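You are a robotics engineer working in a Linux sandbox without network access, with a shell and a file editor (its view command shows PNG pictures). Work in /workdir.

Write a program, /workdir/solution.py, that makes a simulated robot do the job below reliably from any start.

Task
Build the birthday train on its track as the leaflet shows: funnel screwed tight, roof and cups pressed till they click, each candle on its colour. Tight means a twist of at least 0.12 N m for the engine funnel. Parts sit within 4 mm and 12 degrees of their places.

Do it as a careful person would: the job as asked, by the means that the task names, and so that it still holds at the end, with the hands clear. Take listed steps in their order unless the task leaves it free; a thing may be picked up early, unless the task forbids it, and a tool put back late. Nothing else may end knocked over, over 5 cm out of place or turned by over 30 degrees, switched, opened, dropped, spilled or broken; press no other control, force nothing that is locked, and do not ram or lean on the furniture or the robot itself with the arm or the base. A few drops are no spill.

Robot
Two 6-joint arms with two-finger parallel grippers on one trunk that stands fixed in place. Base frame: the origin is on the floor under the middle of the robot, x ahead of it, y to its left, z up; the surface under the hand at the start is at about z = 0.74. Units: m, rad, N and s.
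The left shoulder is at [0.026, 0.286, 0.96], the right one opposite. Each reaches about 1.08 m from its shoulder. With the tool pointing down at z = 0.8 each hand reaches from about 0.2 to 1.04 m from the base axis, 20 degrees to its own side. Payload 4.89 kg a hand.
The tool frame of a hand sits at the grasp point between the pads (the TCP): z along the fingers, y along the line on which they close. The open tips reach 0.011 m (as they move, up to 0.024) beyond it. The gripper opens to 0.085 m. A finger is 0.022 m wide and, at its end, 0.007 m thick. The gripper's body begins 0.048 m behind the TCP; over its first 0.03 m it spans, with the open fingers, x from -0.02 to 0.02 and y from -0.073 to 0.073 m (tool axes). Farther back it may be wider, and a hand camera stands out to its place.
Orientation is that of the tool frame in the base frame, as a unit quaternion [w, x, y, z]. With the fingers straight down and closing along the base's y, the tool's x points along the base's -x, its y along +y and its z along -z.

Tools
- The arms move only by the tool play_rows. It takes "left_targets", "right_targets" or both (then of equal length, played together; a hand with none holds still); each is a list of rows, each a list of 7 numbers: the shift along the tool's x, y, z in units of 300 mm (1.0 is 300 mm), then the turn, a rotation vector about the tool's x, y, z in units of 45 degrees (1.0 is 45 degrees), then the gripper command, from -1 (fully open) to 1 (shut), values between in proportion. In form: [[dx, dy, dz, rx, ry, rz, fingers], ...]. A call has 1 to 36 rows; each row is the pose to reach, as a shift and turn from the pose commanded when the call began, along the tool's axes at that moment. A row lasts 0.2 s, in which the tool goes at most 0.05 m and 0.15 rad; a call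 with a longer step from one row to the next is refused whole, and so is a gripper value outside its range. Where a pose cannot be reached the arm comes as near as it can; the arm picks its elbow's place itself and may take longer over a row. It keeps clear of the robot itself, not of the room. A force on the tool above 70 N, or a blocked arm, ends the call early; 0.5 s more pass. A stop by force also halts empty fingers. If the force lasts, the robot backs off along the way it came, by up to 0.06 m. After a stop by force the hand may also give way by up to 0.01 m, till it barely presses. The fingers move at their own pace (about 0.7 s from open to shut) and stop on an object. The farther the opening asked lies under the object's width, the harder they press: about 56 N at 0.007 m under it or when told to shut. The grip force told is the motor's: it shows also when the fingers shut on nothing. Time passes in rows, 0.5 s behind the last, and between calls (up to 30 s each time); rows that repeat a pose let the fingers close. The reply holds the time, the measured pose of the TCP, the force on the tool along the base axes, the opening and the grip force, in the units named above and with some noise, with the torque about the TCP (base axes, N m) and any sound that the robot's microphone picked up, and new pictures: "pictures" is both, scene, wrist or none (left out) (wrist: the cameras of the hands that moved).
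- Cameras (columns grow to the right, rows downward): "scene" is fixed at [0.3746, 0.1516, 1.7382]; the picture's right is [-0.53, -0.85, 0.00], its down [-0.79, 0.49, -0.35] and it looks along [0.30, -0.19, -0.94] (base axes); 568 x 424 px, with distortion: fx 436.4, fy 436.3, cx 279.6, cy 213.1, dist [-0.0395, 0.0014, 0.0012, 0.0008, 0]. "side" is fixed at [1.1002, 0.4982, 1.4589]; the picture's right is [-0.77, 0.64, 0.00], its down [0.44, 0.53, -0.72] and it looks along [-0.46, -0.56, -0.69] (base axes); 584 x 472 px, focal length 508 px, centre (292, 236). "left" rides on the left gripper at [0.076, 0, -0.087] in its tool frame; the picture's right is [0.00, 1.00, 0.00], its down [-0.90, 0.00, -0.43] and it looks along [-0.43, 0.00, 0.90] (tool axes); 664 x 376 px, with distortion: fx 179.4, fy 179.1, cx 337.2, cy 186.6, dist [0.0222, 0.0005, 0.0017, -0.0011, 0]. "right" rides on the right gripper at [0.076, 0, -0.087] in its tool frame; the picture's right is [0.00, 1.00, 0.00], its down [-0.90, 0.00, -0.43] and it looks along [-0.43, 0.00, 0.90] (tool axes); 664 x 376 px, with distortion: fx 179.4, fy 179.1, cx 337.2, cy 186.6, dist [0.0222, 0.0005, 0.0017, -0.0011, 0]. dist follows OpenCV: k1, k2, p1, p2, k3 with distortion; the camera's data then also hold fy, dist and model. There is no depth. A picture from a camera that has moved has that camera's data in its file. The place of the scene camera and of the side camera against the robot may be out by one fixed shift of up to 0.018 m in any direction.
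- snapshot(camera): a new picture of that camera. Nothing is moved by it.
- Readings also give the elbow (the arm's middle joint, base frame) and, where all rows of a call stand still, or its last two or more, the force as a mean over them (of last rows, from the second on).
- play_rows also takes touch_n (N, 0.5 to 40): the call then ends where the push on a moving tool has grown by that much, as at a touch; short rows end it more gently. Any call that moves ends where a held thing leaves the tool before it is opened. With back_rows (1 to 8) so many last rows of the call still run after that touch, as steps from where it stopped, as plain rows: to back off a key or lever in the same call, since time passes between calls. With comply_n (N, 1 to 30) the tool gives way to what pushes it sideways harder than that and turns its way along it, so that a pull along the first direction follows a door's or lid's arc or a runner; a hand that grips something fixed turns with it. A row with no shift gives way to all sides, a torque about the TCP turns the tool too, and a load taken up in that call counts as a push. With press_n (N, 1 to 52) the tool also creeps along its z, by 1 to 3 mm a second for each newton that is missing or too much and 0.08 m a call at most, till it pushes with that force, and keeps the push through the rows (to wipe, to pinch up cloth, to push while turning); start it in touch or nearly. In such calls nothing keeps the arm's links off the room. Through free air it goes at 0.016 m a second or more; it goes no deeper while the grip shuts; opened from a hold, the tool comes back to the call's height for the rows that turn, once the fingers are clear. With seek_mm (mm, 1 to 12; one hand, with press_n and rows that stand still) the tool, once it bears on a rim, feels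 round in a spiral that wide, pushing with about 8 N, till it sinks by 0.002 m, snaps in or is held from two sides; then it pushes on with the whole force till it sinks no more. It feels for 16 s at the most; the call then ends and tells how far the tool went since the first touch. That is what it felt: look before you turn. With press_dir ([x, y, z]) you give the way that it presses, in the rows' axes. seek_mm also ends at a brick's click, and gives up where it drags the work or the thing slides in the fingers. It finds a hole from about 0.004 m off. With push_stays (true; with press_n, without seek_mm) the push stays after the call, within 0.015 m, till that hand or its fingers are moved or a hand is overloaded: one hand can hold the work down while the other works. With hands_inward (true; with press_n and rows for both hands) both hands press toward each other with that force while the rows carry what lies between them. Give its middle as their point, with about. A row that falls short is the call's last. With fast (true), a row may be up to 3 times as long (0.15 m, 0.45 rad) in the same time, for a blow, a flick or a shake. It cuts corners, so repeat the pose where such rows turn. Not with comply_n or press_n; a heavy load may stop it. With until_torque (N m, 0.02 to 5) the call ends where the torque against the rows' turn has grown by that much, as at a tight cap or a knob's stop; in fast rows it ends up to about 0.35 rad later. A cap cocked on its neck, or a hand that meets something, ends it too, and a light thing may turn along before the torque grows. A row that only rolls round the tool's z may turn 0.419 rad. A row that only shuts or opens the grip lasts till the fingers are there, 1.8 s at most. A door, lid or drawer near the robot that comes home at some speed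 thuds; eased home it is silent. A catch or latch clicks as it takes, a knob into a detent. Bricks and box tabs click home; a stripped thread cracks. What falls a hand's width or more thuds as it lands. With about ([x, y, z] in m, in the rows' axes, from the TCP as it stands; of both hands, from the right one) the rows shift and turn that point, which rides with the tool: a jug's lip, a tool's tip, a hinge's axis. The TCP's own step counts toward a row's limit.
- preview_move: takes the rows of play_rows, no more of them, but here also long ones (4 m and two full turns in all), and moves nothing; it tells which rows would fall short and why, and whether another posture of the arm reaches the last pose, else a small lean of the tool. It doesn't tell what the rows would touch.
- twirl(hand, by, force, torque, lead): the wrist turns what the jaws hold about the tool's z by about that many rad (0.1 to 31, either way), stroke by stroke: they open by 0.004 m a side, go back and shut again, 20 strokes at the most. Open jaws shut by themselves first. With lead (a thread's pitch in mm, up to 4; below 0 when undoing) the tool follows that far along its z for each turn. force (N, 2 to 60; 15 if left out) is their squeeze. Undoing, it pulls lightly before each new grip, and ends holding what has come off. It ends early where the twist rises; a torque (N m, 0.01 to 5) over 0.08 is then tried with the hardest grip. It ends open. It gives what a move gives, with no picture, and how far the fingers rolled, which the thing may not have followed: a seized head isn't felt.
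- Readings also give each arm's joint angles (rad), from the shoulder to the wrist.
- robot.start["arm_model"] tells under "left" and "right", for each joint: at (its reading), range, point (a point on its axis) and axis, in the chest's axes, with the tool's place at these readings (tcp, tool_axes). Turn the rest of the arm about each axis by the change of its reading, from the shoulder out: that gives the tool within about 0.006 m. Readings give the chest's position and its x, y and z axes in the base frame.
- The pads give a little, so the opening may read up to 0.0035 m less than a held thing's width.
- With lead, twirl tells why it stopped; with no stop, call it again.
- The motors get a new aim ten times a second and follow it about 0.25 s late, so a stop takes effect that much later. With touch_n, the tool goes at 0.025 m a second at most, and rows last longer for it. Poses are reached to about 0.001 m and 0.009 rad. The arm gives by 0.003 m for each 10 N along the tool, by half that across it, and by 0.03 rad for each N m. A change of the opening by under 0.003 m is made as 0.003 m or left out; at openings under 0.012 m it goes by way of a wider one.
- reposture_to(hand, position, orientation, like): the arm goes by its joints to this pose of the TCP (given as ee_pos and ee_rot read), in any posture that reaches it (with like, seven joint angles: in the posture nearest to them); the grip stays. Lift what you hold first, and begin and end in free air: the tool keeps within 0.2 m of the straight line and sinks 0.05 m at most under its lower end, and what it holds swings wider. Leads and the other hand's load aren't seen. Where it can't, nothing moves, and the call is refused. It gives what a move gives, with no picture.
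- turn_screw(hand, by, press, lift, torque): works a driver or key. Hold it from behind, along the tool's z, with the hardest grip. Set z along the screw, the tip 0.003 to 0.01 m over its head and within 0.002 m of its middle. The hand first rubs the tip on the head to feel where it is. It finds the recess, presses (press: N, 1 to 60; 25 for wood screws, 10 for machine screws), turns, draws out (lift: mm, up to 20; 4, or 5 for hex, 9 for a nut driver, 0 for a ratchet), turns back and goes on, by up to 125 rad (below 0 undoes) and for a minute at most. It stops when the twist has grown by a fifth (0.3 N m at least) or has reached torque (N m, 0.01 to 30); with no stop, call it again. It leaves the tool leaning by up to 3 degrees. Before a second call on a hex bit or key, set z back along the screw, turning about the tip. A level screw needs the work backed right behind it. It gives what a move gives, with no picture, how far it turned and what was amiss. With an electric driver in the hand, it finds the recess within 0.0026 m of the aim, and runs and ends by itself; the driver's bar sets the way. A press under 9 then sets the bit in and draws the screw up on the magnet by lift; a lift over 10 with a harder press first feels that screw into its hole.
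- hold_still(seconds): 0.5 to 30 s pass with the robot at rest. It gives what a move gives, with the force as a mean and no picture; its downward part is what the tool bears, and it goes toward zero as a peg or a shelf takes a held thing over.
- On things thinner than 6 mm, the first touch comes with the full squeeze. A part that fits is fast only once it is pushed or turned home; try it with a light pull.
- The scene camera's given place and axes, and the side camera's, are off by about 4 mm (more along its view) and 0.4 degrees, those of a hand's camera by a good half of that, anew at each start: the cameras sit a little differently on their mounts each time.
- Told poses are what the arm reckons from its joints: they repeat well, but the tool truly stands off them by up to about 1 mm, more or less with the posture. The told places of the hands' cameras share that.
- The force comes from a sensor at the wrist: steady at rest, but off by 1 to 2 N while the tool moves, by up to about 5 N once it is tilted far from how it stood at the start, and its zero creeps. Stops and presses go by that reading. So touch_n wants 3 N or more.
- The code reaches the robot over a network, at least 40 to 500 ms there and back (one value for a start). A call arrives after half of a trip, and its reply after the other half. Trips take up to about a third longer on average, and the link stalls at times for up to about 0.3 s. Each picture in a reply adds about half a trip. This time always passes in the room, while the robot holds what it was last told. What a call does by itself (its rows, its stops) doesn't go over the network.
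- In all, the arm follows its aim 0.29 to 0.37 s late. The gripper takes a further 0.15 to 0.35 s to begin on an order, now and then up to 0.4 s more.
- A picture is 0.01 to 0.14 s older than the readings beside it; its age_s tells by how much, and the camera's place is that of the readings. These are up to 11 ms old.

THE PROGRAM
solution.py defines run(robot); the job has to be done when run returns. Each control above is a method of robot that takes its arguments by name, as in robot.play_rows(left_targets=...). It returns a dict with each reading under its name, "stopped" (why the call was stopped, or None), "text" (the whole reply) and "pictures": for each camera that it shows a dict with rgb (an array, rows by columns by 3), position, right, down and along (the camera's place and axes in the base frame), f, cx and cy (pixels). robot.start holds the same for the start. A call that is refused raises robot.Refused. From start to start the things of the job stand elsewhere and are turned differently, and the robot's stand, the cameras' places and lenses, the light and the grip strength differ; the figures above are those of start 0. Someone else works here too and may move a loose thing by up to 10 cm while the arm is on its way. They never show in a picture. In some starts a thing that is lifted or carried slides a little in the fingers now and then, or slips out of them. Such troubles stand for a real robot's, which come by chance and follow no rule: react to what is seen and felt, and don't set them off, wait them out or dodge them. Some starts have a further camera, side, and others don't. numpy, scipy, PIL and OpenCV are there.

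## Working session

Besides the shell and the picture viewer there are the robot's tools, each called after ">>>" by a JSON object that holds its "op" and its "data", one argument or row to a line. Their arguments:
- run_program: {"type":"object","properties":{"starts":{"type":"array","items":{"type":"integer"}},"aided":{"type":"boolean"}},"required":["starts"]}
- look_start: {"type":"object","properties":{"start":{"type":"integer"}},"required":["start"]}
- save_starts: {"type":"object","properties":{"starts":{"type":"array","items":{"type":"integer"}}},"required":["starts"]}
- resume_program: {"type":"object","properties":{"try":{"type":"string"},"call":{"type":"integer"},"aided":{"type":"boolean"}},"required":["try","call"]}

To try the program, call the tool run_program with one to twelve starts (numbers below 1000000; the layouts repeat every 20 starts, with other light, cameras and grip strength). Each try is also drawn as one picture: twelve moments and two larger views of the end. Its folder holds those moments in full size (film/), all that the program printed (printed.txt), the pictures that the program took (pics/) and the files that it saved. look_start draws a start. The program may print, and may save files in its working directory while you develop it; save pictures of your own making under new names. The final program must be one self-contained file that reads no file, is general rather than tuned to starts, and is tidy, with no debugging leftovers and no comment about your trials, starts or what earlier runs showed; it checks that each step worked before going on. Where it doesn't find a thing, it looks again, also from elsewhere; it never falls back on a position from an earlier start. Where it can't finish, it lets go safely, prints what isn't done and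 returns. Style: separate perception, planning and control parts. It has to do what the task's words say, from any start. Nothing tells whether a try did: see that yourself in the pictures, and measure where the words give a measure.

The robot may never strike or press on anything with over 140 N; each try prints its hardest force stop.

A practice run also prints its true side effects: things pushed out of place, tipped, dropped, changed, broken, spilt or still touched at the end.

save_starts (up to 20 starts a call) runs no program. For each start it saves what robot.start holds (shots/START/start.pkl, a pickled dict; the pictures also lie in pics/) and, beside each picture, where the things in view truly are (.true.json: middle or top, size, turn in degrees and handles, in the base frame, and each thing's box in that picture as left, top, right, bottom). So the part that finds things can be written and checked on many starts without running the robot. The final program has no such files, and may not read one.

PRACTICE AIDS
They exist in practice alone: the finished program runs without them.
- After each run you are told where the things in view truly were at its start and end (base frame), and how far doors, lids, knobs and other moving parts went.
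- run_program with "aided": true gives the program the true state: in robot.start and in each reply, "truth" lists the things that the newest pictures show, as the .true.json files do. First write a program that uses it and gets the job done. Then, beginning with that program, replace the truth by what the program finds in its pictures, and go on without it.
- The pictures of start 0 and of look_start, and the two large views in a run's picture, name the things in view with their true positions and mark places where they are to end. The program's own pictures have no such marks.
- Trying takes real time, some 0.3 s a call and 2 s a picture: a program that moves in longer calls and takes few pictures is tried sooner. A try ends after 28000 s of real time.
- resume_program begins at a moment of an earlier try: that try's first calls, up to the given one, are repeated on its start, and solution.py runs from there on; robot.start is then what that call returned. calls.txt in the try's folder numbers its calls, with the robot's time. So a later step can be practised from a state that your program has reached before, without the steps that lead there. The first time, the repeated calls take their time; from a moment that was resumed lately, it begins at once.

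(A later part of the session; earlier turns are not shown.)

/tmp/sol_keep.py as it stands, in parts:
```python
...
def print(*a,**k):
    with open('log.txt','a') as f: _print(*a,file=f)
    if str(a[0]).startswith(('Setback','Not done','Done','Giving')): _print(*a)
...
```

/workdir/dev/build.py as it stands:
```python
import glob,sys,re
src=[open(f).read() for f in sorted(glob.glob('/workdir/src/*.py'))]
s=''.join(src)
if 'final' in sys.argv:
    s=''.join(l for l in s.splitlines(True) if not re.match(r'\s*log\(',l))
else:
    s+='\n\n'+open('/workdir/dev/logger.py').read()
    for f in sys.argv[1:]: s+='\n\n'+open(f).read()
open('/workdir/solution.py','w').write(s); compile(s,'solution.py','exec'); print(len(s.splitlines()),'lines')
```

```bash
cd /workdir; md5sum solution.py old/final_a.py; pgrep -af t13.py; for f in /tmp/mc_new1.txt /tmp/mc_e_new.txt; do echo $f; grep -v '^ok' $f | cut -c1-170; done; echo old; grep -c '^ok' /tmp/mc_e_old.txt; tail -1 /tmp/mc_e_old.txt | cut -c1-150
```

```text
12575f52f537e826dd8a260c9e06b71a  solution.py
12575f52f537e826dd8a260c9e06b71a  old/final_a.py
/tmp/mc_new1.txt
total 220 bad 0 cpu 5.3
/tmp/mc_e_new.txt
FAIL 4 L 0 pink candle 1 leaf [0.016 0.134] track [-0.003  0.223] [1.003 0.144 0.746] ['!!'] 2
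FAIL 14 L 12 number 0 leaf [0.011 0.09 ] track [0.01  0.232] [1.011 0.082 0.786] ['!!'] 2
FAIL 15 L 13 roof 0 leaf [0.005 0.038] track [-0.086  0.164] [0.894 0.301 0.747] ['!!'] 4
FAIL 27 L 14 cup 4 2 leaf [0.41  0.086] track [0.325 0.208] [ 1.082 -0.26   0.753] ['!!'] 3
FAIL 36 L 12 pink wagon 0 leaf [0.41  0.144] track [0.409 0.282] [ 1.063 -0.316  0.754] ['!!'] 2
FAIL 44 L 10 yellow wagon 2 leaf [0.415 0.092] track [0.489 0.227] [ 0.958 -0.247  0.764] ['!!'] 3
FAIL 49 L 17 cup 4 0 leaf [0.024 0.116] track [-0.016  0.261] [1.042 0.2   0.749] ['drag45(-38 12)', 'drag45(60 -2)', '!!'] 7
FAIL 50 L 11 pink wagon 1 leaf [0.01  0.064] track [-0.076  0.154] [0.985 0.267 0.764] ['!!'] 2
FAIL 51 L 14 purple wagon 2 leaf [0.454 0.012] track [0.363 0.13 ] [ 1.003 -0.298  0.764] ['drag20(34 -61)', 'drag20(7 -39)', 'drag30(33 38)', 'drag45(30 2)', 'drag45(-22
FAIL 52 L 10 boiler 3 leaf [0.421 0.104] track [0.495 0.239] [ 0.97  -0.253  0.772] ['!!'] 3
total 60 bad 10 cpu 9.1
old
19
total 60 bad 41 cpu 4.8
```

```bash
cd /workdir && export OMP_NUM_THREADS=1 && python dev/build.py final && cp solution.py old/final_b.py && cp -r src old/v26 && md5sum solution.py && awk 'length>120{print FNR": too long"}' solution.py; grep -n "log(\|open(\|pickle" solution.py; python - <<'E'
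import ast,re,collections
s=open('/workdir/solution.py').read(); t=ast.parse(s)
c=collections.Counter(re.findall(r'[A-Za-z_]\w*',s))
names=[n.name for n in ast.walk(t) if isinstance(n,(ast.FunctionDef,ast.ClassDef))]+[x.id for n in t.body if isinstance(n,ast.Assign) for y in n.targets for x in ast.walk(y) if isinstance(x,ast.Name)]
print('unused',[n for n in names if c[n]<2])
E
diff old/final_a.py solution.py | grep '^>' | cut -c3-
```

```text
2408 lines
d9dcd038f0b9591b6a4d84ce039fb571  solution.py
unused []
    """The sheet, with some room round it, on its stand: a thin plate, and a prop behind the middle."""
    sheet = rectangle(0, 435, 0, 313)
            box(7, 428, 0, 191, -3, -1.5, "paper"),
            prism([(3, 0), (190, 0), (110, 182)], 85, 350, "paper", "x")]
# How shut fingers may lean as they touch a part (tilt and bearing, in degrees), and where, from its middle.
POKE_LEANS = [(0, 0), (10, 0), *itertools.product((20, 30, 45), (0, -45, 45, -90, 90))]
POKE_SPOTS = [np.zeros(3), *ring(arc((0, 0), 9 * MM, 0, 300, 6), 0)]
        """The corners of the lowest clear way up, across and down. An empty hand stays above any loose thing.

        Where something overhangs, the hand goes up and down along its own axis.
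        """
        for lift, margin, back, level in itertools.product((raised, drawn), (14 * MM, 4 * MM), (0, 0.15), levels):
            A, B = (lift(T, max(level - T[2, 3], 0)) for T in (start, goal))
def drawn(tool, height):
    """A tool pose drawn up by some height, along its own axis."""
    return shifted(tool, height * tool[:3, 2] / tool[2, 2])


def top_of(solid, T, spot):
    """The point over a spot at which shut fingertips that come from above meet a solid."""
    rays = unit(ring(np.mgrid[-10:11:2, -10:11:2].reshape(2, -1).T * MM, -1))
    return spot + (1 - solid.cast(apply(inverse(T), spot + UP), rays @ T[:3, :3])[0].min()) * UP


                     for hold in self.holds(hand, grasp) for play, margin, penalty in self.plays
                     if grasp.width + 2 * play <= FULL_GAP]
        return (all(arm.is_clear(T, g, self.obstacles, margin) for T, g in way)
    def pokes(self, part, spot):
        """The hands and poses in which shut fingertips can touch a spot of a part, the most upright first."""
        for (tilt, bearing), hand in itertools.product(POKE_LEANS, hands):
            outward = turn_z(bearing * DEG) @ unit((spot - hand.arm.base) * (1, 1, 0))
            direction = unit(-UP + np.tan(tilt * DEG) * outward)
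                if (np.linalg.norm(apply(T, (0, 0, tip_of(0))) - spot) < 1 * MM and abs(roll) < MAX_ROLL
                        and all(hand.arm.is_clear(raised(T, h * MM), 0, others, 1 * MM) for h in (0, 8, 15))):
                    yield hand, T
        """A hand, its pose on top of a part, and the shift that drags the part to where there is more room.

        The table is only known to reach as far out as the leaflet's stand.
        """
        outward = max(apply(self.world.leaflet.pose, LEAFLET.solid.vertices)[:, 0].max() - 0.03 - middle[0], 0)
            return shift[0] <= outward and not touches(solid, shifted(part.pose, shift), others, -2 * MM)

        def can_follow(hand, T, shift):
            way = line(T, shifted(T, shift), 0.015)
            return (abs(hand.arm.slack_and_roll(way[-1])[1]) < MAX_ROLL
                    and all(hand.arm.is_clear(P, 0, others, 1 * MM) for P in way[::-1]))
        shifts = sorted(shifts, key=merit, reverse=True)[:200]
        for aside in POKE_SPOTS if lowest(solid, part.pose) < TABLE_Z + 4 * MM else ():
            pokes = list(self.pokes(part, top_of(solid, part.pose, middle + aside)))
            for shift, (hand, T) in itertools.product(shifts, pokes):
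                if can_follow(hand, T, shift):
                    return hand, T, shift
CLEAR_Z = TABLE_Z + 0.14
    def rise(self, hand):
        """Lift a hand above the things, or as far as it can go if it is under the leaflet."""
        leaflet = [(solid, T) for solid, T in self.world.solids()
                   if solid is LEAFLET.solid and not touches(hand.shape, hand.pose, [(solid, T)], 0)]
        top = hand.arm.within_reach(raised(hand.pose, max(CLEAR_Z + 5 * MM - hand.pose[2, 3], 0)))
        way = itertools.takewhile(lambda T: not touches(hand.shape, T, leaflet, 0), line(hand.pose, top, 0.01))
        hand.follow(list(way)[-1:])

                self.crew.rise(hand)
                self.crew.rise(hand)
        self.crew.bring(hand, raised(touch, 12 * MM))
        hand.move(raised(touch, 12 * MM))
        self.crew.rise(hand)
        poke = next(self.planner.pokes(part, apply(part.pose, (0, 0, part.solid.high[2]))), None)
```

>>> {"op": "run_program", "data": {
  "starts": [6000,6001,6002,6003,6004,6005,6006,6007,6008,6009]
}}

```text
start 6000: the program ran to its end; ended at 837 s after 334 calls; force stops 0; side effects: none; picture: runs/046_start6000/film.png
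truly, at the start (base frame, m): train track middle [0.796, -0.083, 0.759], turned -90.0 degrees; engine chassis middle [0.678, 0.132, 0.774], turned -94.0 degrees; engine boiler middle [0.654, 0.27, 0.758], turned 8.0 degrees; engine cab middle [0.954, 0.198, 0.76], turned 92.0 degrees; train wagon middle [0.674, -0.013, 0.754], turned -90.0 degrees; birthday candle middle [0.732, -0.428, 0.78], turned -69.0 degrees; train wagon middle [0.537, 0.047, 0.754], turned 8.0 degrees; birthday candle middle [0.654, -0.458, 0.78], turned -69.0 degrees; train wagon middle [0.614, -0.282, 0.754], turned -38.0 degrees; birthday candle middle [0.772, -0.413, 0.78], turned -69.0 degrees; train wagon middle [0.4, 0.024, 0.754], turned -27.0 degrees; birthday candle middle [0.693, -0.443, 0.78], turned -69.0 degrees; sun figure middle [0.831, 0.306, 0.791], turned -74.0 degrees; number figure middle [0.849, 0.243, 0.791], turned -74.0 degrees; engine funnel middle [0.503, -0.171, 0.754], turned -68.0 degrees; cab roof middle [0.665, 0.345, 0.747], turned 149.0 degrees
truly, at the end (base frame, m): train track middle [0.796, -0.083, 0.759], turned -90.0 degrees; engine chassis middle [0.78, 0.08, 0.785], turned -90.0 degrees; engine boiler middle [0.78, 0.099, 0.791], turned -89.0 degrees; engine cab middle [0.781, 0.048, 0.793], turned -179.0 degrees; train wagon middle [0.78, -0.022, 0.765], turned -89.0 degrees; birthday candle middle [0.78, -0.023, 0.807], turned -45.0 degrees; train wagon middle [0.78, -0.102, 0.765], turned -90.0 degrees; birthday candle middle [0.78, -0.103, 0.807], turned -35.0 degrees; train wagon middle [0.78, -0.182, 0.765], turned -90.0 degrees; birthday candle middle [0.78, -0.182, 0.807], turned -54.0 degrees; train wagon middle [0.781, -0.263, 0.765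], turned -90.0 degrees; birthday candle middle [0.78, -0.263, 0.807], turned -59.0 degrees; sun figure middle [0.835, 0.03, 0.797], turned -90.0 degrees; number figure middle [0.836, -0.155, 0.797], turned -90.0 degrees; engine funnel middle [0.78, 0.102, 0.817], turned -46.0 degrees; cab roof middle [0.78, 0.048, 0.821], turned -179.0 degrees
Done: the train is built

start 6001: the program ran to its end; ended at 843 s after 338 calls; force stops 0; side effects: none; picture: runs/046_start6001/film.png
truly, at the start (base frame, m): train track middle [0.747, -0.059, 0.759], turned -92.0 degrees; engine chassis middle [0.582, 0.35, 0.774], turned 98.0 degrees; engine boiler middle [0.81, 0.443, 0.758], turned -57.0 degrees; engine cab middle [0.647, 0.137, 0.76], turned -67.0 degrees; train wagon middle [0.582, -0.055, 0.754], turned 66.0 degrees; birthday candle middle [0.611, -0.379, 0.78], turned -86.0 degrees; train wagon middle [0.44, 0.125, 0.754], turned -47.0 degrees; birthday candle middle [0.527, -0.385, 0.78], turned -86.0 degrees; train wagon middle [0.637, -0.181, 0.754], turned -95.0 degrees; birthday candle middle [0.653, -0.377, 0.78], turned -86.0 degrees; train wagon middle [0.619, 0.065, 0.754], turned 1.0 degrees; birthday candle middle [0.569, -0.382, 0.78], turned -86.0 degrees; sun figure middle [0.786, 0.342, 0.791], turned -92.0 degrees; number figure middle [0.784, 0.277, 0.791], turned -92.0 degrees; engine funnel middle [0.408, -0.046, 0.754], turned 77.0 degrees; cab roof middle [0.409, 0.283, 0.747], turned 176.0 degrees
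truly, at the end (base frame, m): train track middle [0.747, -0.059, 0.759], turned -92.0 degrees; engine chassis middle [0.736, 0.105, 0.785], turned -92.0 degrees; engine boiler middle [0.736, 0.124, 0.791], turned -92.0 degrees; engine cab middle [0.734, 0.073, 0.793], turned -92.0 degrees; train wagon middle [0.732, 0.002, 0.765], turned -92.0 degrees; birthday candle middle [0.731, 0.002, 0.807], turned -62.0 degrees; train wagon middle [0.73, -0.078, 0.765], turned -90.0 degrees; birthday candle middle [0.729, -0.078, 0.807], turned -66.0 degrees; train wagon middle [0.728, -0.158, 0.765], turned -92.0 degrees; birthday candle middle [0.728, -0.158, 0.807], turned -77.0 degrees; train wagon middle [0.727, -0.238, 0.765], turned -91.0 degrees; birthday candle middle [0.727, -0.238, 0.807], turned -82.0 degrees; sun figure middle [0.789, 0.053, 0.797], turned 88.0 degrees; number figure middle [0.784, -0.132, 0.797], turned -92.0 degrees; engine funnel middle [0.736, 0.127, 0.817], turned 82.0 degrees; cab roof middle [0.735, 0.073, 0.821], turned 177.0 degrees
Done: the train is built

start 6002: the program ran to its end; ended at 940 s after 362 calls; force stops 0; side effects: none; picture: runs/046_start6002/film.png
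truly, at the start (base frame, m): train track middle [0.746, -0.133, 0.759], turned -90.0 degrees; engine chassis middle [0.562, 0.134, 0.774], turned 28.0 degrees; engine boiler middle [0.839, 0.165, 0.758], turned 166.0 degrees; engine cab middle [0.668, 0.231, 0.76], turned -54.0 degrees; train wagon middle [0.454, -0.085, 0.754], turned -88.0 degrees; birthday candle middle [0.714, -0.501, 0.78], turned -91.0 degrees; train wagon middle [0.503, 0.029, 0.754], turned -162.0 degrees; birthday candle middle [0.63, -0.5, 0.78], turned -91.0 degrees; train wagon middle [0.565, -0.41, 0.754], turned -67.0 degrees; birthday candle middle [0.756, -0.502, 0.78], turned -91.0 degrees; train wagon middle [0.558, -0.206, 0.754], turned 79.0 degrees; birthday candle middle [0.672, -0.501, 0.78], turned -91.0 degrees; sun figure middle [0.74, 0.231, 0.791], turned -76.0 degrees; number figure middle [0.755, 0.168, 0.791], turned -76.0 degrees; engine funnel middle [0.672, 0.294, 0.754], turned -165.0 degrees; cab roof middle [0.544, 0.259, 0.747], turned 101.0 degrees
truly, at the end (base frame, m): train track middle [0.746, -0.133, 0.759], turned -90.0 degrees; engine chassis middle [0.73, 0.031, 0.785], turned -89.0 degrees; engine boiler middle [0.73, 0.05, 0.791], turned -89.0 degrees; engine cab middle [0.731, -0.002, 0.793], turned -88.0 degrees; train wagon middle [0.731, -0.071, 0.765], turned -91.0 degrees; birthday candle middle [0.73, -0.072, 0.807], turned -59.0 degrees; train wagon middle [0.729, -0.151, 0.765], turned -90.0 degrees; birthday candle middle [0.73, -0.151, 0.807], turned -50.0 degrees; train wagon middle [0.73, -0.231, 0.765], turned -89.0 degrees; birthday candle middle [0.73, -0.231, 0.807], turned -73.0 degrees; train wagon middle [0.73, -0.312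, 0.765], turned -90.0 degrees; birthday candle middle [0.73, -0.312, 0.807], turned -73.0 degrees; sun figure middle [0.785, -0.02, 0.797], turned -91.0 degrees; number figure middle [0.785, -0.205, 0.797], turned -90.0 degrees; engine funnel middle [0.73, 0.052, 0.817], turned 158.0 degrees; cab roof middle [0.731, -0.002, 0.821], turned 91.0 degrees
Setback: the teal wagon slipped out of the fingers
Setback: the purple wagon slipped out of the fingers
Done: the train is built

start 6003: the program ran to its end; ended at 836 s after 335 calls; force stops 0; side effects: none; picture: runs/046_start6003/film.png
truly, at the start (base frame, m): train track middle [0.772, -0.082, 0.759], turned -91.0 degrees; engine chassis middle [0.664, 0.348, 0.774], turned 133.0 degrees; engine boiler middle [0.634, -0.073, 0.758], turned 5.0 degrees; engine cab middle [0.433, 0.051, 0.76], turned 146.0 degrees; train wagon middle [0.597, 0.09, 0.754], turned 70.0 degrees; birthday candle middle [0.75, -0.393, 0.78], turned -94.0 degrees; train wagon middle [0.531, -0.074, 0.754], turned 70.0 degrees; birthday candle middle [0.667, -0.387, 0.78], turned -94.0 degrees; train wagon middle [0.61, -0.19, 0.754], turned 10.0 degrees; birthday candle middle [0.792, -0.396, 0.78], turned -94.0 degrees; train wagon middle [0.627, 0.216, 0.754], turned 96.0 degrees; birthday candle middle [0.708, -0.39, 0.78], turned -94.0 degrees; sun figure middle [0.903, 0.174, 0.791], turned -60.0 degrees; number figure middle [0.936, 0.118, 0.791], turned -60.0 degrees; engine funnel middle [0.514, 0.112, 0.754], turned 151.0 degrees; cab roof middle [0.759, 0.228, 0.747], turned -131.0 degrees
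truly, at the end (base frame, m): train track middle [0.772, -0.082, 0.759], turned -91.0 degrees; engine chassis middle [0.759, 0.08, 0.785], turned -91.0 degrees; engine boiler middle [0.759, 0.099, 0.791], turned -91.0 degrees; engine cab middle [0.759, 0.049, 0.793], turned 179.0 degrees; train wagon middle [0.756, -0.022, 0.765], turned -92.0 degrees; birthday candle middle [0.756, -0.023, 0.807], turned -78.0 degrees; train wagon middle [0.755, -0.103, 0.765], turned -90.0 degrees; birthday candle middle [0.755, -0.103, 0.807], turned -76.0 degrees; train wagon middle [0.753, -0.183, 0.765], turned -90.0 degrees; birthday candle middle [0.753, -0.183, 0.807], turned -96.0 degrees; train wagon middle [0.753, -0.262, 0.765], turned -91.0 degrees; birthday candle middle [0.753, -0.261, 0.807], turned -80.0 degrees; sun figure middle [0.813, 0.03, 0.797], turned -91.0 degrees; number figure middle [0.809, -0.155, 0.797], turned -91.0 degrees; engine funnel middle [0.76, 0.102, 0.817], turned 135.0 degrees; cab roof middle [0.759, 0.048, 0.821], turned -91.0 degrees
Done: the train is built

start 6004: the program ran to its end; ended at 896 s after 343 calls; force stops 0; side effects: none; picture: runs/046_start6004/film.png
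truly, at the start (base frame, m): train track middle [0.842, 0.02, 0.759], turned -88.0 degrees; engine chassis middle [0.499, 0.122, 0.774], turned 106.0 degrees; engine boiler middle [0.537, 0.33, 0.758], turned 124.0 degrees; engine cab middle [0.58, 0.163, 0.76], turned -73.0 degrees; train wagon middle [0.689, -0.077, 0.754], turned -167.0 degrees; birthday candle middle [0.821, -0.339, 0.78], turned -91.0 degrees; train wagon middle [0.67, 0.162, 0.754], turned -67.0 degrees; birthday candle middle [0.738, -0.338, 0.78], turned -91.0 degrees; train wagon middle [0.498, -0.263, 0.754], turned -9.0 degrees; birthday candle middle [0.863, -0.34, 0.78], turned -91.0 degrees; train wagon middle [0.653, -0.172, 0.754], turned -180.0 degrees; birthday candle middle [0.78, -0.338, 0.78], turned -91.0 degrees; sun figure middle [0.84, 0.421, 0.791], turned -88.0 degrees; number figure middle [0.842, 0.356, 0.791], turned -88.0 degrees; engine funnel middle [0.684, 0.38, 0.754], turned 82.0 degrees; cab roof middle [0.742, 0.461, 0.747], turned -51.0 degrees
truly, at the end (base frame, m): train track middle [0.842, 0.02, 0.759], turned -88.0 degrees; engine chassis middle [0.821, 0.183, 0.785], turned -87.0 degrees; engine boiler middle [0.82, 0.202, 0.791], turned -87.0 degrees; engine cab middle [0.823, 0.151, 0.793], turned -87.0 degrees; train wagon middle [0.825, 0.081, 0.765], turned -88.0 degrees; birthday candle middle [0.826, 0.081, 0.807], turned 177.0 degrees; train wagon middle [0.827, 0.001, 0.765], turned -88.0 degrees; birthday candle middle [0.826, 0.001, 0.807], turned -73.0 degrees; train wagon middle [0.83, -0.08, 0.765], turned -88.0 degrees; birthday candle middle [0.829, -0.08, 0.807], turned -72.0 degrees; train wagon middle [0.832, -0.16, 0.765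], turned -88.0 degrees; birthday candle middle [0.831, -0.161, 0.807], turned -93.0 degrees; sun figure middle [0.877, 0.134, 0.797], turned 92.0 degrees; number figure middle [0.884, -0.051, 0.797], turned -88.0 degrees; engine funnel middle [0.82, 0.205, 0.817], turned 63.0 degrees; cab roof middle [0.823, 0.151, 0.821], turned -87.0 degrees
Done: the train is built

start 6005: the program ran to its end; ended at 855 s after 364 calls; force stops 0; side effects: none; picture: runs/046_start6005/film.png
truly, at the start (base frame, m): train track middle [0.788, -0.082, 0.759], turned -87.0 degrees; engine chassis middle [0.565, 0.091, 0.774], turned -166.0 degrees; engine boiler middle [0.714, 0.229, 0.758], turned 110.0 degrees; engine cab middle [0.673, 0.022, 0.76], turned -7.0 degrees; train wagon middle [0.67, -0.143, 0.754], turned -89.0 degrees; birthday candle middle [0.761, -0.462, 0.78], turned -111.0 degrees; train wagon middle [0.469, -0.172, 0.754], turned -89.0 degrees; birthday candle middle [0.683, -0.433, 0.78], turned -111.0 degrees; train wagon middle [0.666, -0.313, 0.754], turned -83.0 degrees; birthday candle middle [0.801, -0.477, 0.78], turned -111.0 degrees; train wagon middle [0.594, -0.017, 0.754], turned -79.0 degrees; birthday candle middle [0.722, -0.448, 0.78], turned -111.0 degrees; sun figure middle [0.966, 0.271, 0.791], turned -129.0 degrees; number figure middle [0.925, 0.221, 0.791], turned -129.0 degrees; engine funnel middle [0.503, -0.094, 0.754], turned 99.0 degrees; cab roof middle [0.753, 0.352, 0.747], turned -172.0 degrees
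truly, at the end (base frame, m): train track middle [0.788, -0.082, 0.759], turned -87.0 degrees; engine chassis middle [0.763, 0.08, 0.785], turned -87.0 degrees; engine boiler middle [0.762, 0.099, 0.791], turned -86.0 degrees; engine cab middle [0.765, 0.047, 0.793], turned 3.0 degrees; train wagon middle [0.768, -0.023, 0.765], turned -88.0 degrees; birthday candle middle [0.768, -0.023, 0.807], turned -72.0 degrees; train wagon middle [0.772, -0.103, 0.765], turned -86.0 degrees; birthday candle middle [0.771, -0.104, 0.807], turned -85.0 degrees; train wagon middle [0.777, -0.184, 0.765], turned -86.0 degrees; birthday candle middle [0.777, -0.184, 0.807], turned -87.0 degrees; train wagon middle [0.782, -0.263, 0.765], turned -87.0 degrees; birthday candle middle [0.782, -0.263, 0.807], turned -86.0 degrees; sun figure middle [0.82, 0.034, 0.797], turned 93.0 degrees; number figure middle [0.83, -0.151, 0.797], turned -87.0 degrees; engine funnel middle [0.762, 0.101, 0.817], turned 116.0 degrees; cab roof middle [0.765, 0.047, 0.821], turned -177.0 degrees
Setback: the number slipped out of the fingers
Done: the train is built

start 6006: the program ran to its end; ended at 941 s after 360 calls; force stops 0; side effects: none; picture: runs/046_start6006/film.png
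truly, at the start (base frame, m): train track middle [0.896, -0.133, 0.759], turned -90.0 degrees; engine chassis middle [0.652, 0.238, 0.774], turned -137.0 degrees; engine boiler middle [0.888, 0.304, 0.758], turned -25.0 degrees; engine cab middle [0.845, 0.149, 0.76], turned 166.0 degrees; train wagon middle [0.528, -0.107, 0.754], turned 177.0 degrees; birthday candle middle [0.859, -0.434, 0.78], turned -90.0 degrees; train wagon middle [0.75, -0.203, 0.754], turned -58.0 degrees; birthday candle middle [0.775, -0.435, 0.78], turned -90.0 degrees; train wagon middle [0.775, -0.321, 0.754], turned -88.0 degrees; birthday candle middle [0.901, -0.434, 0.78], turned -90.0 degrees; train wagon middle [0.743, 0.006, 0.754], turned -122.0 degrees; birthday candle middle [0.817, -0.435, 0.78], turned -90.0 degrees; sun figure middle [0.933, 0.223, 0.791], turned -92.0 degrees; number figure middle [0.931, 0.158, 0.791], turned -92.0 degrees; engine funnel middle [1.028, 0.22, 0.754], turned -88.0 degrees; cab roof middle [0.614, 0.117, 0.747], turned -110.0 degrees
truly, at the end (base frame, m): train track middle [0.896, -0.133, 0.759], turned -90.0 degrees; engine chassis middle [0.881, 0.03, 0.785], turned -89.0 degrees; engine boiler middle [0.88, 0.049, 0.791], turned -89.0 degrees; engine cab middle [0.881, -0.002, 0.793], turned 0.0 degrees; train wagon middle [0.881, -0.073, 0.765], turned -90.0 degrees; birthday candle middle [0.88, -0.073, 0.807], turned -59.0 degrees; train wagon middle [0.88, -0.152, 0.765], turned -91.0 degrees; birthday candle middle [0.88, -0.152, 0.807], turned -76.0 degrees; train wagon middle [0.879, -0.233, 0.765], turned -89.0 degrees; birthday candle middle [0.879, -0.233, 0.807], turned -74.0 degrees; train wagon middle [0.879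, -0.312, 0.765], turned -90.0 degrees; birthday candle middle [0.879, -0.313, 0.807], turned -74.0 degrees; sun figure middle [0.935, -0.02, 0.797], turned -90.0 degrees; number figure middle [0.935, -0.205, 0.797], turned -90.0 degrees; engine funnel middle [0.88, 0.052, 0.817], turned 154.0 degrees; cab roof middle [0.881, -0.002, 0.821], turned 91.0 degrees
Done: the train is built

start 6007: the program ran to its end; ended at 826 s after 340 calls; force stops 0; side effects: none; picture: runs/046_start6007/film.png
truly, at the start (base frame, m): train track middle [0.787, -0.083, 0.759], turned -92.0 degrees; engine chassis middle [0.704, 0.36, 0.774], turned 117.0 degrees; engine boiler middle [0.511, 0.201, 0.758], turned 78.0 degrees; engine cab middle [0.673, 0.248, 0.76], turned -79.0 degrees; train wagon middle [0.472, -0.173, 0.754], turned 64.0 degrees; birthday candle middle [0.735, -0.394, 0.78], turned -67.0 degrees; train wagon middle [0.499, -0.027, 0.754], turned 38.0 degrees; birthday candle middle [0.658, -0.428, 0.78], turned -67.0 degrees; train wagon middle [0.461, -0.284, 0.754], turned 18.0 degrees; birthday candle middle [0.773, -0.378, 0.78], turned -67.0 degrees; train wagon middle [0.639, 0.015, 0.754], turned -149.0 degrees; birthday candle middle [0.696, -0.411, 0.78], turned -67.0 degrees; sun figure middle [0.916, 0.292, 0.791], turned -114.0 degrees; number figure middle [0.89, 0.233, 0.791], turned -114.0 degrees; engine funnel middle [0.796, 0.204, 0.754], turned -90.0 degrees; cab roof middle [0.674, 0.109, 0.747], turned 156.0 degrees
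truly, at the end (base frame, m): train track middle [0.787, -0.083, 0.759], turned -91.0 degrees; engine chassis middle [0.775, 0.08, 0.785], turned -91.0 degrees; engine boiler middle [0.775, 0.099, 0.791], turned -90.0 degrees; engine cab middle [0.775, 0.048, 0.793], turned -91.0 degrees; train wagon middle [0.772, -0.022, 0.765], turned -92.0 degrees; birthday candle middle [0.771, -0.022, 0.807], turned -47.0 degrees; train wagon middle [0.77, -0.102, 0.765], turned -92.0 degrees; birthday candle middle [0.769, -0.102, 0.807], turned -48.0 degrees; train wagon middle [0.768, -0.183, 0.765], turned -91.0 degrees; birthday candle middle [0.768, -0.183, 0.807], turned -51.0 degrees; train wagon middle [0.765, -0.264, 0.765], turned -92.0 degrees; birthday candle middle [0.765, -0.264, 0.807], turned -61.0 degrees; sun figure middle [0.829, 0.03, 0.797], turned 88.0 degrees; number figure middle [0.823, -0.156, 0.797], turned -91.0 degrees; engine funnel middle [0.776, 0.102, 0.817], turned -115.0 degrees; cab roof middle [0.775, 0.048, 0.821], turned 179.0 degrees
Done: the train is built

start 6008: the program ran to its end; ended at 840 s after 351 calls; force stops 0; side effects: none; picture: runs/046_start6008/film.png
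truly, at the start (base frame, m): train track middle [0.846, 0.025, 0.759], turned -90.0 degrees; engine chassis middle [0.531, 0.191, 0.774], turned -6.0 degrees; engine boiler middle [0.777, 0.356, 0.758], turned -6.0 degrees; engine cab middle [0.913, 0.434, 0.76], turned 26.0 degrees; train wagon middle [0.727, -0.109, 0.754], turned -79.0 degrees; birthday candle middle [0.762, -0.258, 0.78], turned -91.0 degrees; train wagon middle [0.684, 0.197, 0.754], turned 76.0 degrees; birthday candle middle [0.678, -0.257, 0.78], turned -91.0 degrees; train wagon middle [0.703, 0.078, 0.754], turned 31.0 degrees; birthday candle middle [0.804, -0.259, 0.78], turned -91.0 degrees; train wagon middle [0.589, -0.121, 0.754], turned 10.0 degrees; birthday candle middle [0.72, -0.258, 0.78], turned -91.0 degrees; sun figure middle [0.954, 0.284, 0.791], turned -71.0 degrees; number figure middle [0.975, 0.223, 0.791], turned -71.0 degrees; engine funnel middle [0.552, 0.09, 0.754], turned 78.0 degrees; cab roof middle [0.729, 0.454, 0.747], turned 172.0 degrees
truly, at the end (base frame, m): train track middle [0.846, 0.025, 0.759], turned -90.0 degrees; engine chassis middle [0.829, 0.189, 0.785], turned -89.0 degrees; engine boiler middle [0.828, 0.208, 0.791], turned -88.0 degrees; engine cab middle [0.83, 0.157, 0.793], turned 2.0 degrees; train wagon middle [0.83, 0.088, 0.765], turned -89.0 degrees; birthday candle middle [0.83, 0.087, 0.807], turned 144.0 degrees; train wagon middle [0.831, 0.007, 0.765], turned -90.0 degrees; birthday candle middle [0.831, 0.007, 0.807], turned -75.0 degrees; train wagon middle [0.829, -0.073, 0.765], turned -90.0 degrees; birthday candle middle [0.829, -0.073, 0.807], turned -76.0 degrees; train wagon middle [0.83, -0.153, 0.765],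 turned -89.0 degrees; birthday candle middle [0.83, -0.153, 0.807], turned -73.0 degrees; sun figure middle [0.884, 0.139, 0.797], turned -90.0 degrees; number figure middle [0.885, -0.046, 0.797], turned -90.0 degrees; engine funnel middle [0.828, 0.211, 0.817], turned 96.0 degrees; cab roof middle [0.83, 0.157, 0.821], turned -178.0 degrees
Setback: the cup 3 is not where it was
Done: the train is built

start 6009: the program ran to its end; ended at 807 s after 335 calls; force stops 0; side effects: none; picture: runs/046_start6009/film.png
truly, at the start (base frame, m): train track middle [0.796, -0.083, 0.759], turned -90.0 degrees; engine chassis middle [0.632, 0.118, 0.774], turned 3.0 degrees; engine boiler middle [0.717, 0.303, 0.758], turned -26.0 degrees; engine cab middle [0.904, 0.276, 0.76], turned 75.0 degrees; train wagon middle [0.47, -0.16, 0.754], turned -138.0 degrees; birthday candle middle [0.791, -0.414, 0.78], turned -87.0 degrees; train wagon middle [0.614, 0.0, 0.754], turned 124.0 degrees; birthday candle middle [0.707, -0.418, 0.78], turned -87.0 degrees; train wagon middle [0.603, -0.317, 0.754], turned 178.0 degrees; birthday candle middle [0.833, -0.412, 0.78], turned -87.0 degrees; train wagon middle [0.491, -0.038, 0.754], turned 102.0 degrees; birthday candle middle [0.749, -0.416, 0.78], turned -87.0 degrees; sun figure middle [0.82, 0.326, 0.791], turned -74.0 degrees; number figure middle [0.838, 0.263, 0.791], turned -74.0 degrees; engine funnel middle [0.542, 0.22, 0.754], turned -121.0 degrees; cab roof middle [0.722, 0.23, 0.747], turned -66.0 degrees
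truly, at the end (base frame, m): train track middle [0.796, -0.083, 0.759], turned -90.0 degrees; engine chassis middle [0.78, 0.081, 0.785], turned -90.0 degrees; engine boiler middle [0.78, 0.1, 0.791], turned -90.0 degrees; engine cab middle [0.781, 0.049, 0.793], turned 90.0 degrees; train wagon middle [0.78, -0.022, 0.765], turned -90.0 degrees; birthday candle middle [0.779, -0.022, 0.807], turned -67.0 degrees; train wagon middle [0.78, -0.103, 0.765], turned -90.0 degrees; birthday candle middle [0.781, -0.103, 0.807], turned -59.0 degrees; train wagon middle [0.779, -0.183, 0.765], turned -90.0 degrees; birthday candle middle [0.78, -0.183, 0.807], turned -86.0 degrees; train wagon middle [0.78, -0.262, 0.765], turned -90.0 degrees; birthday candle middle [0.779, -0.262, 0.807], turned -75.0 degrees; sun figure middle [0.835, 0.03, 0.797], turned -90.0 degrees; number figure middle [0.835, -0.155, 0.797], turned -90.0 degrees; engine funnel middle [0.78, 0.102, 0.817], turned -136.0 degrees; cab roof middle [0.781, 0.048, 0.821], turned -90.0 degrees
Done: the train is built
```

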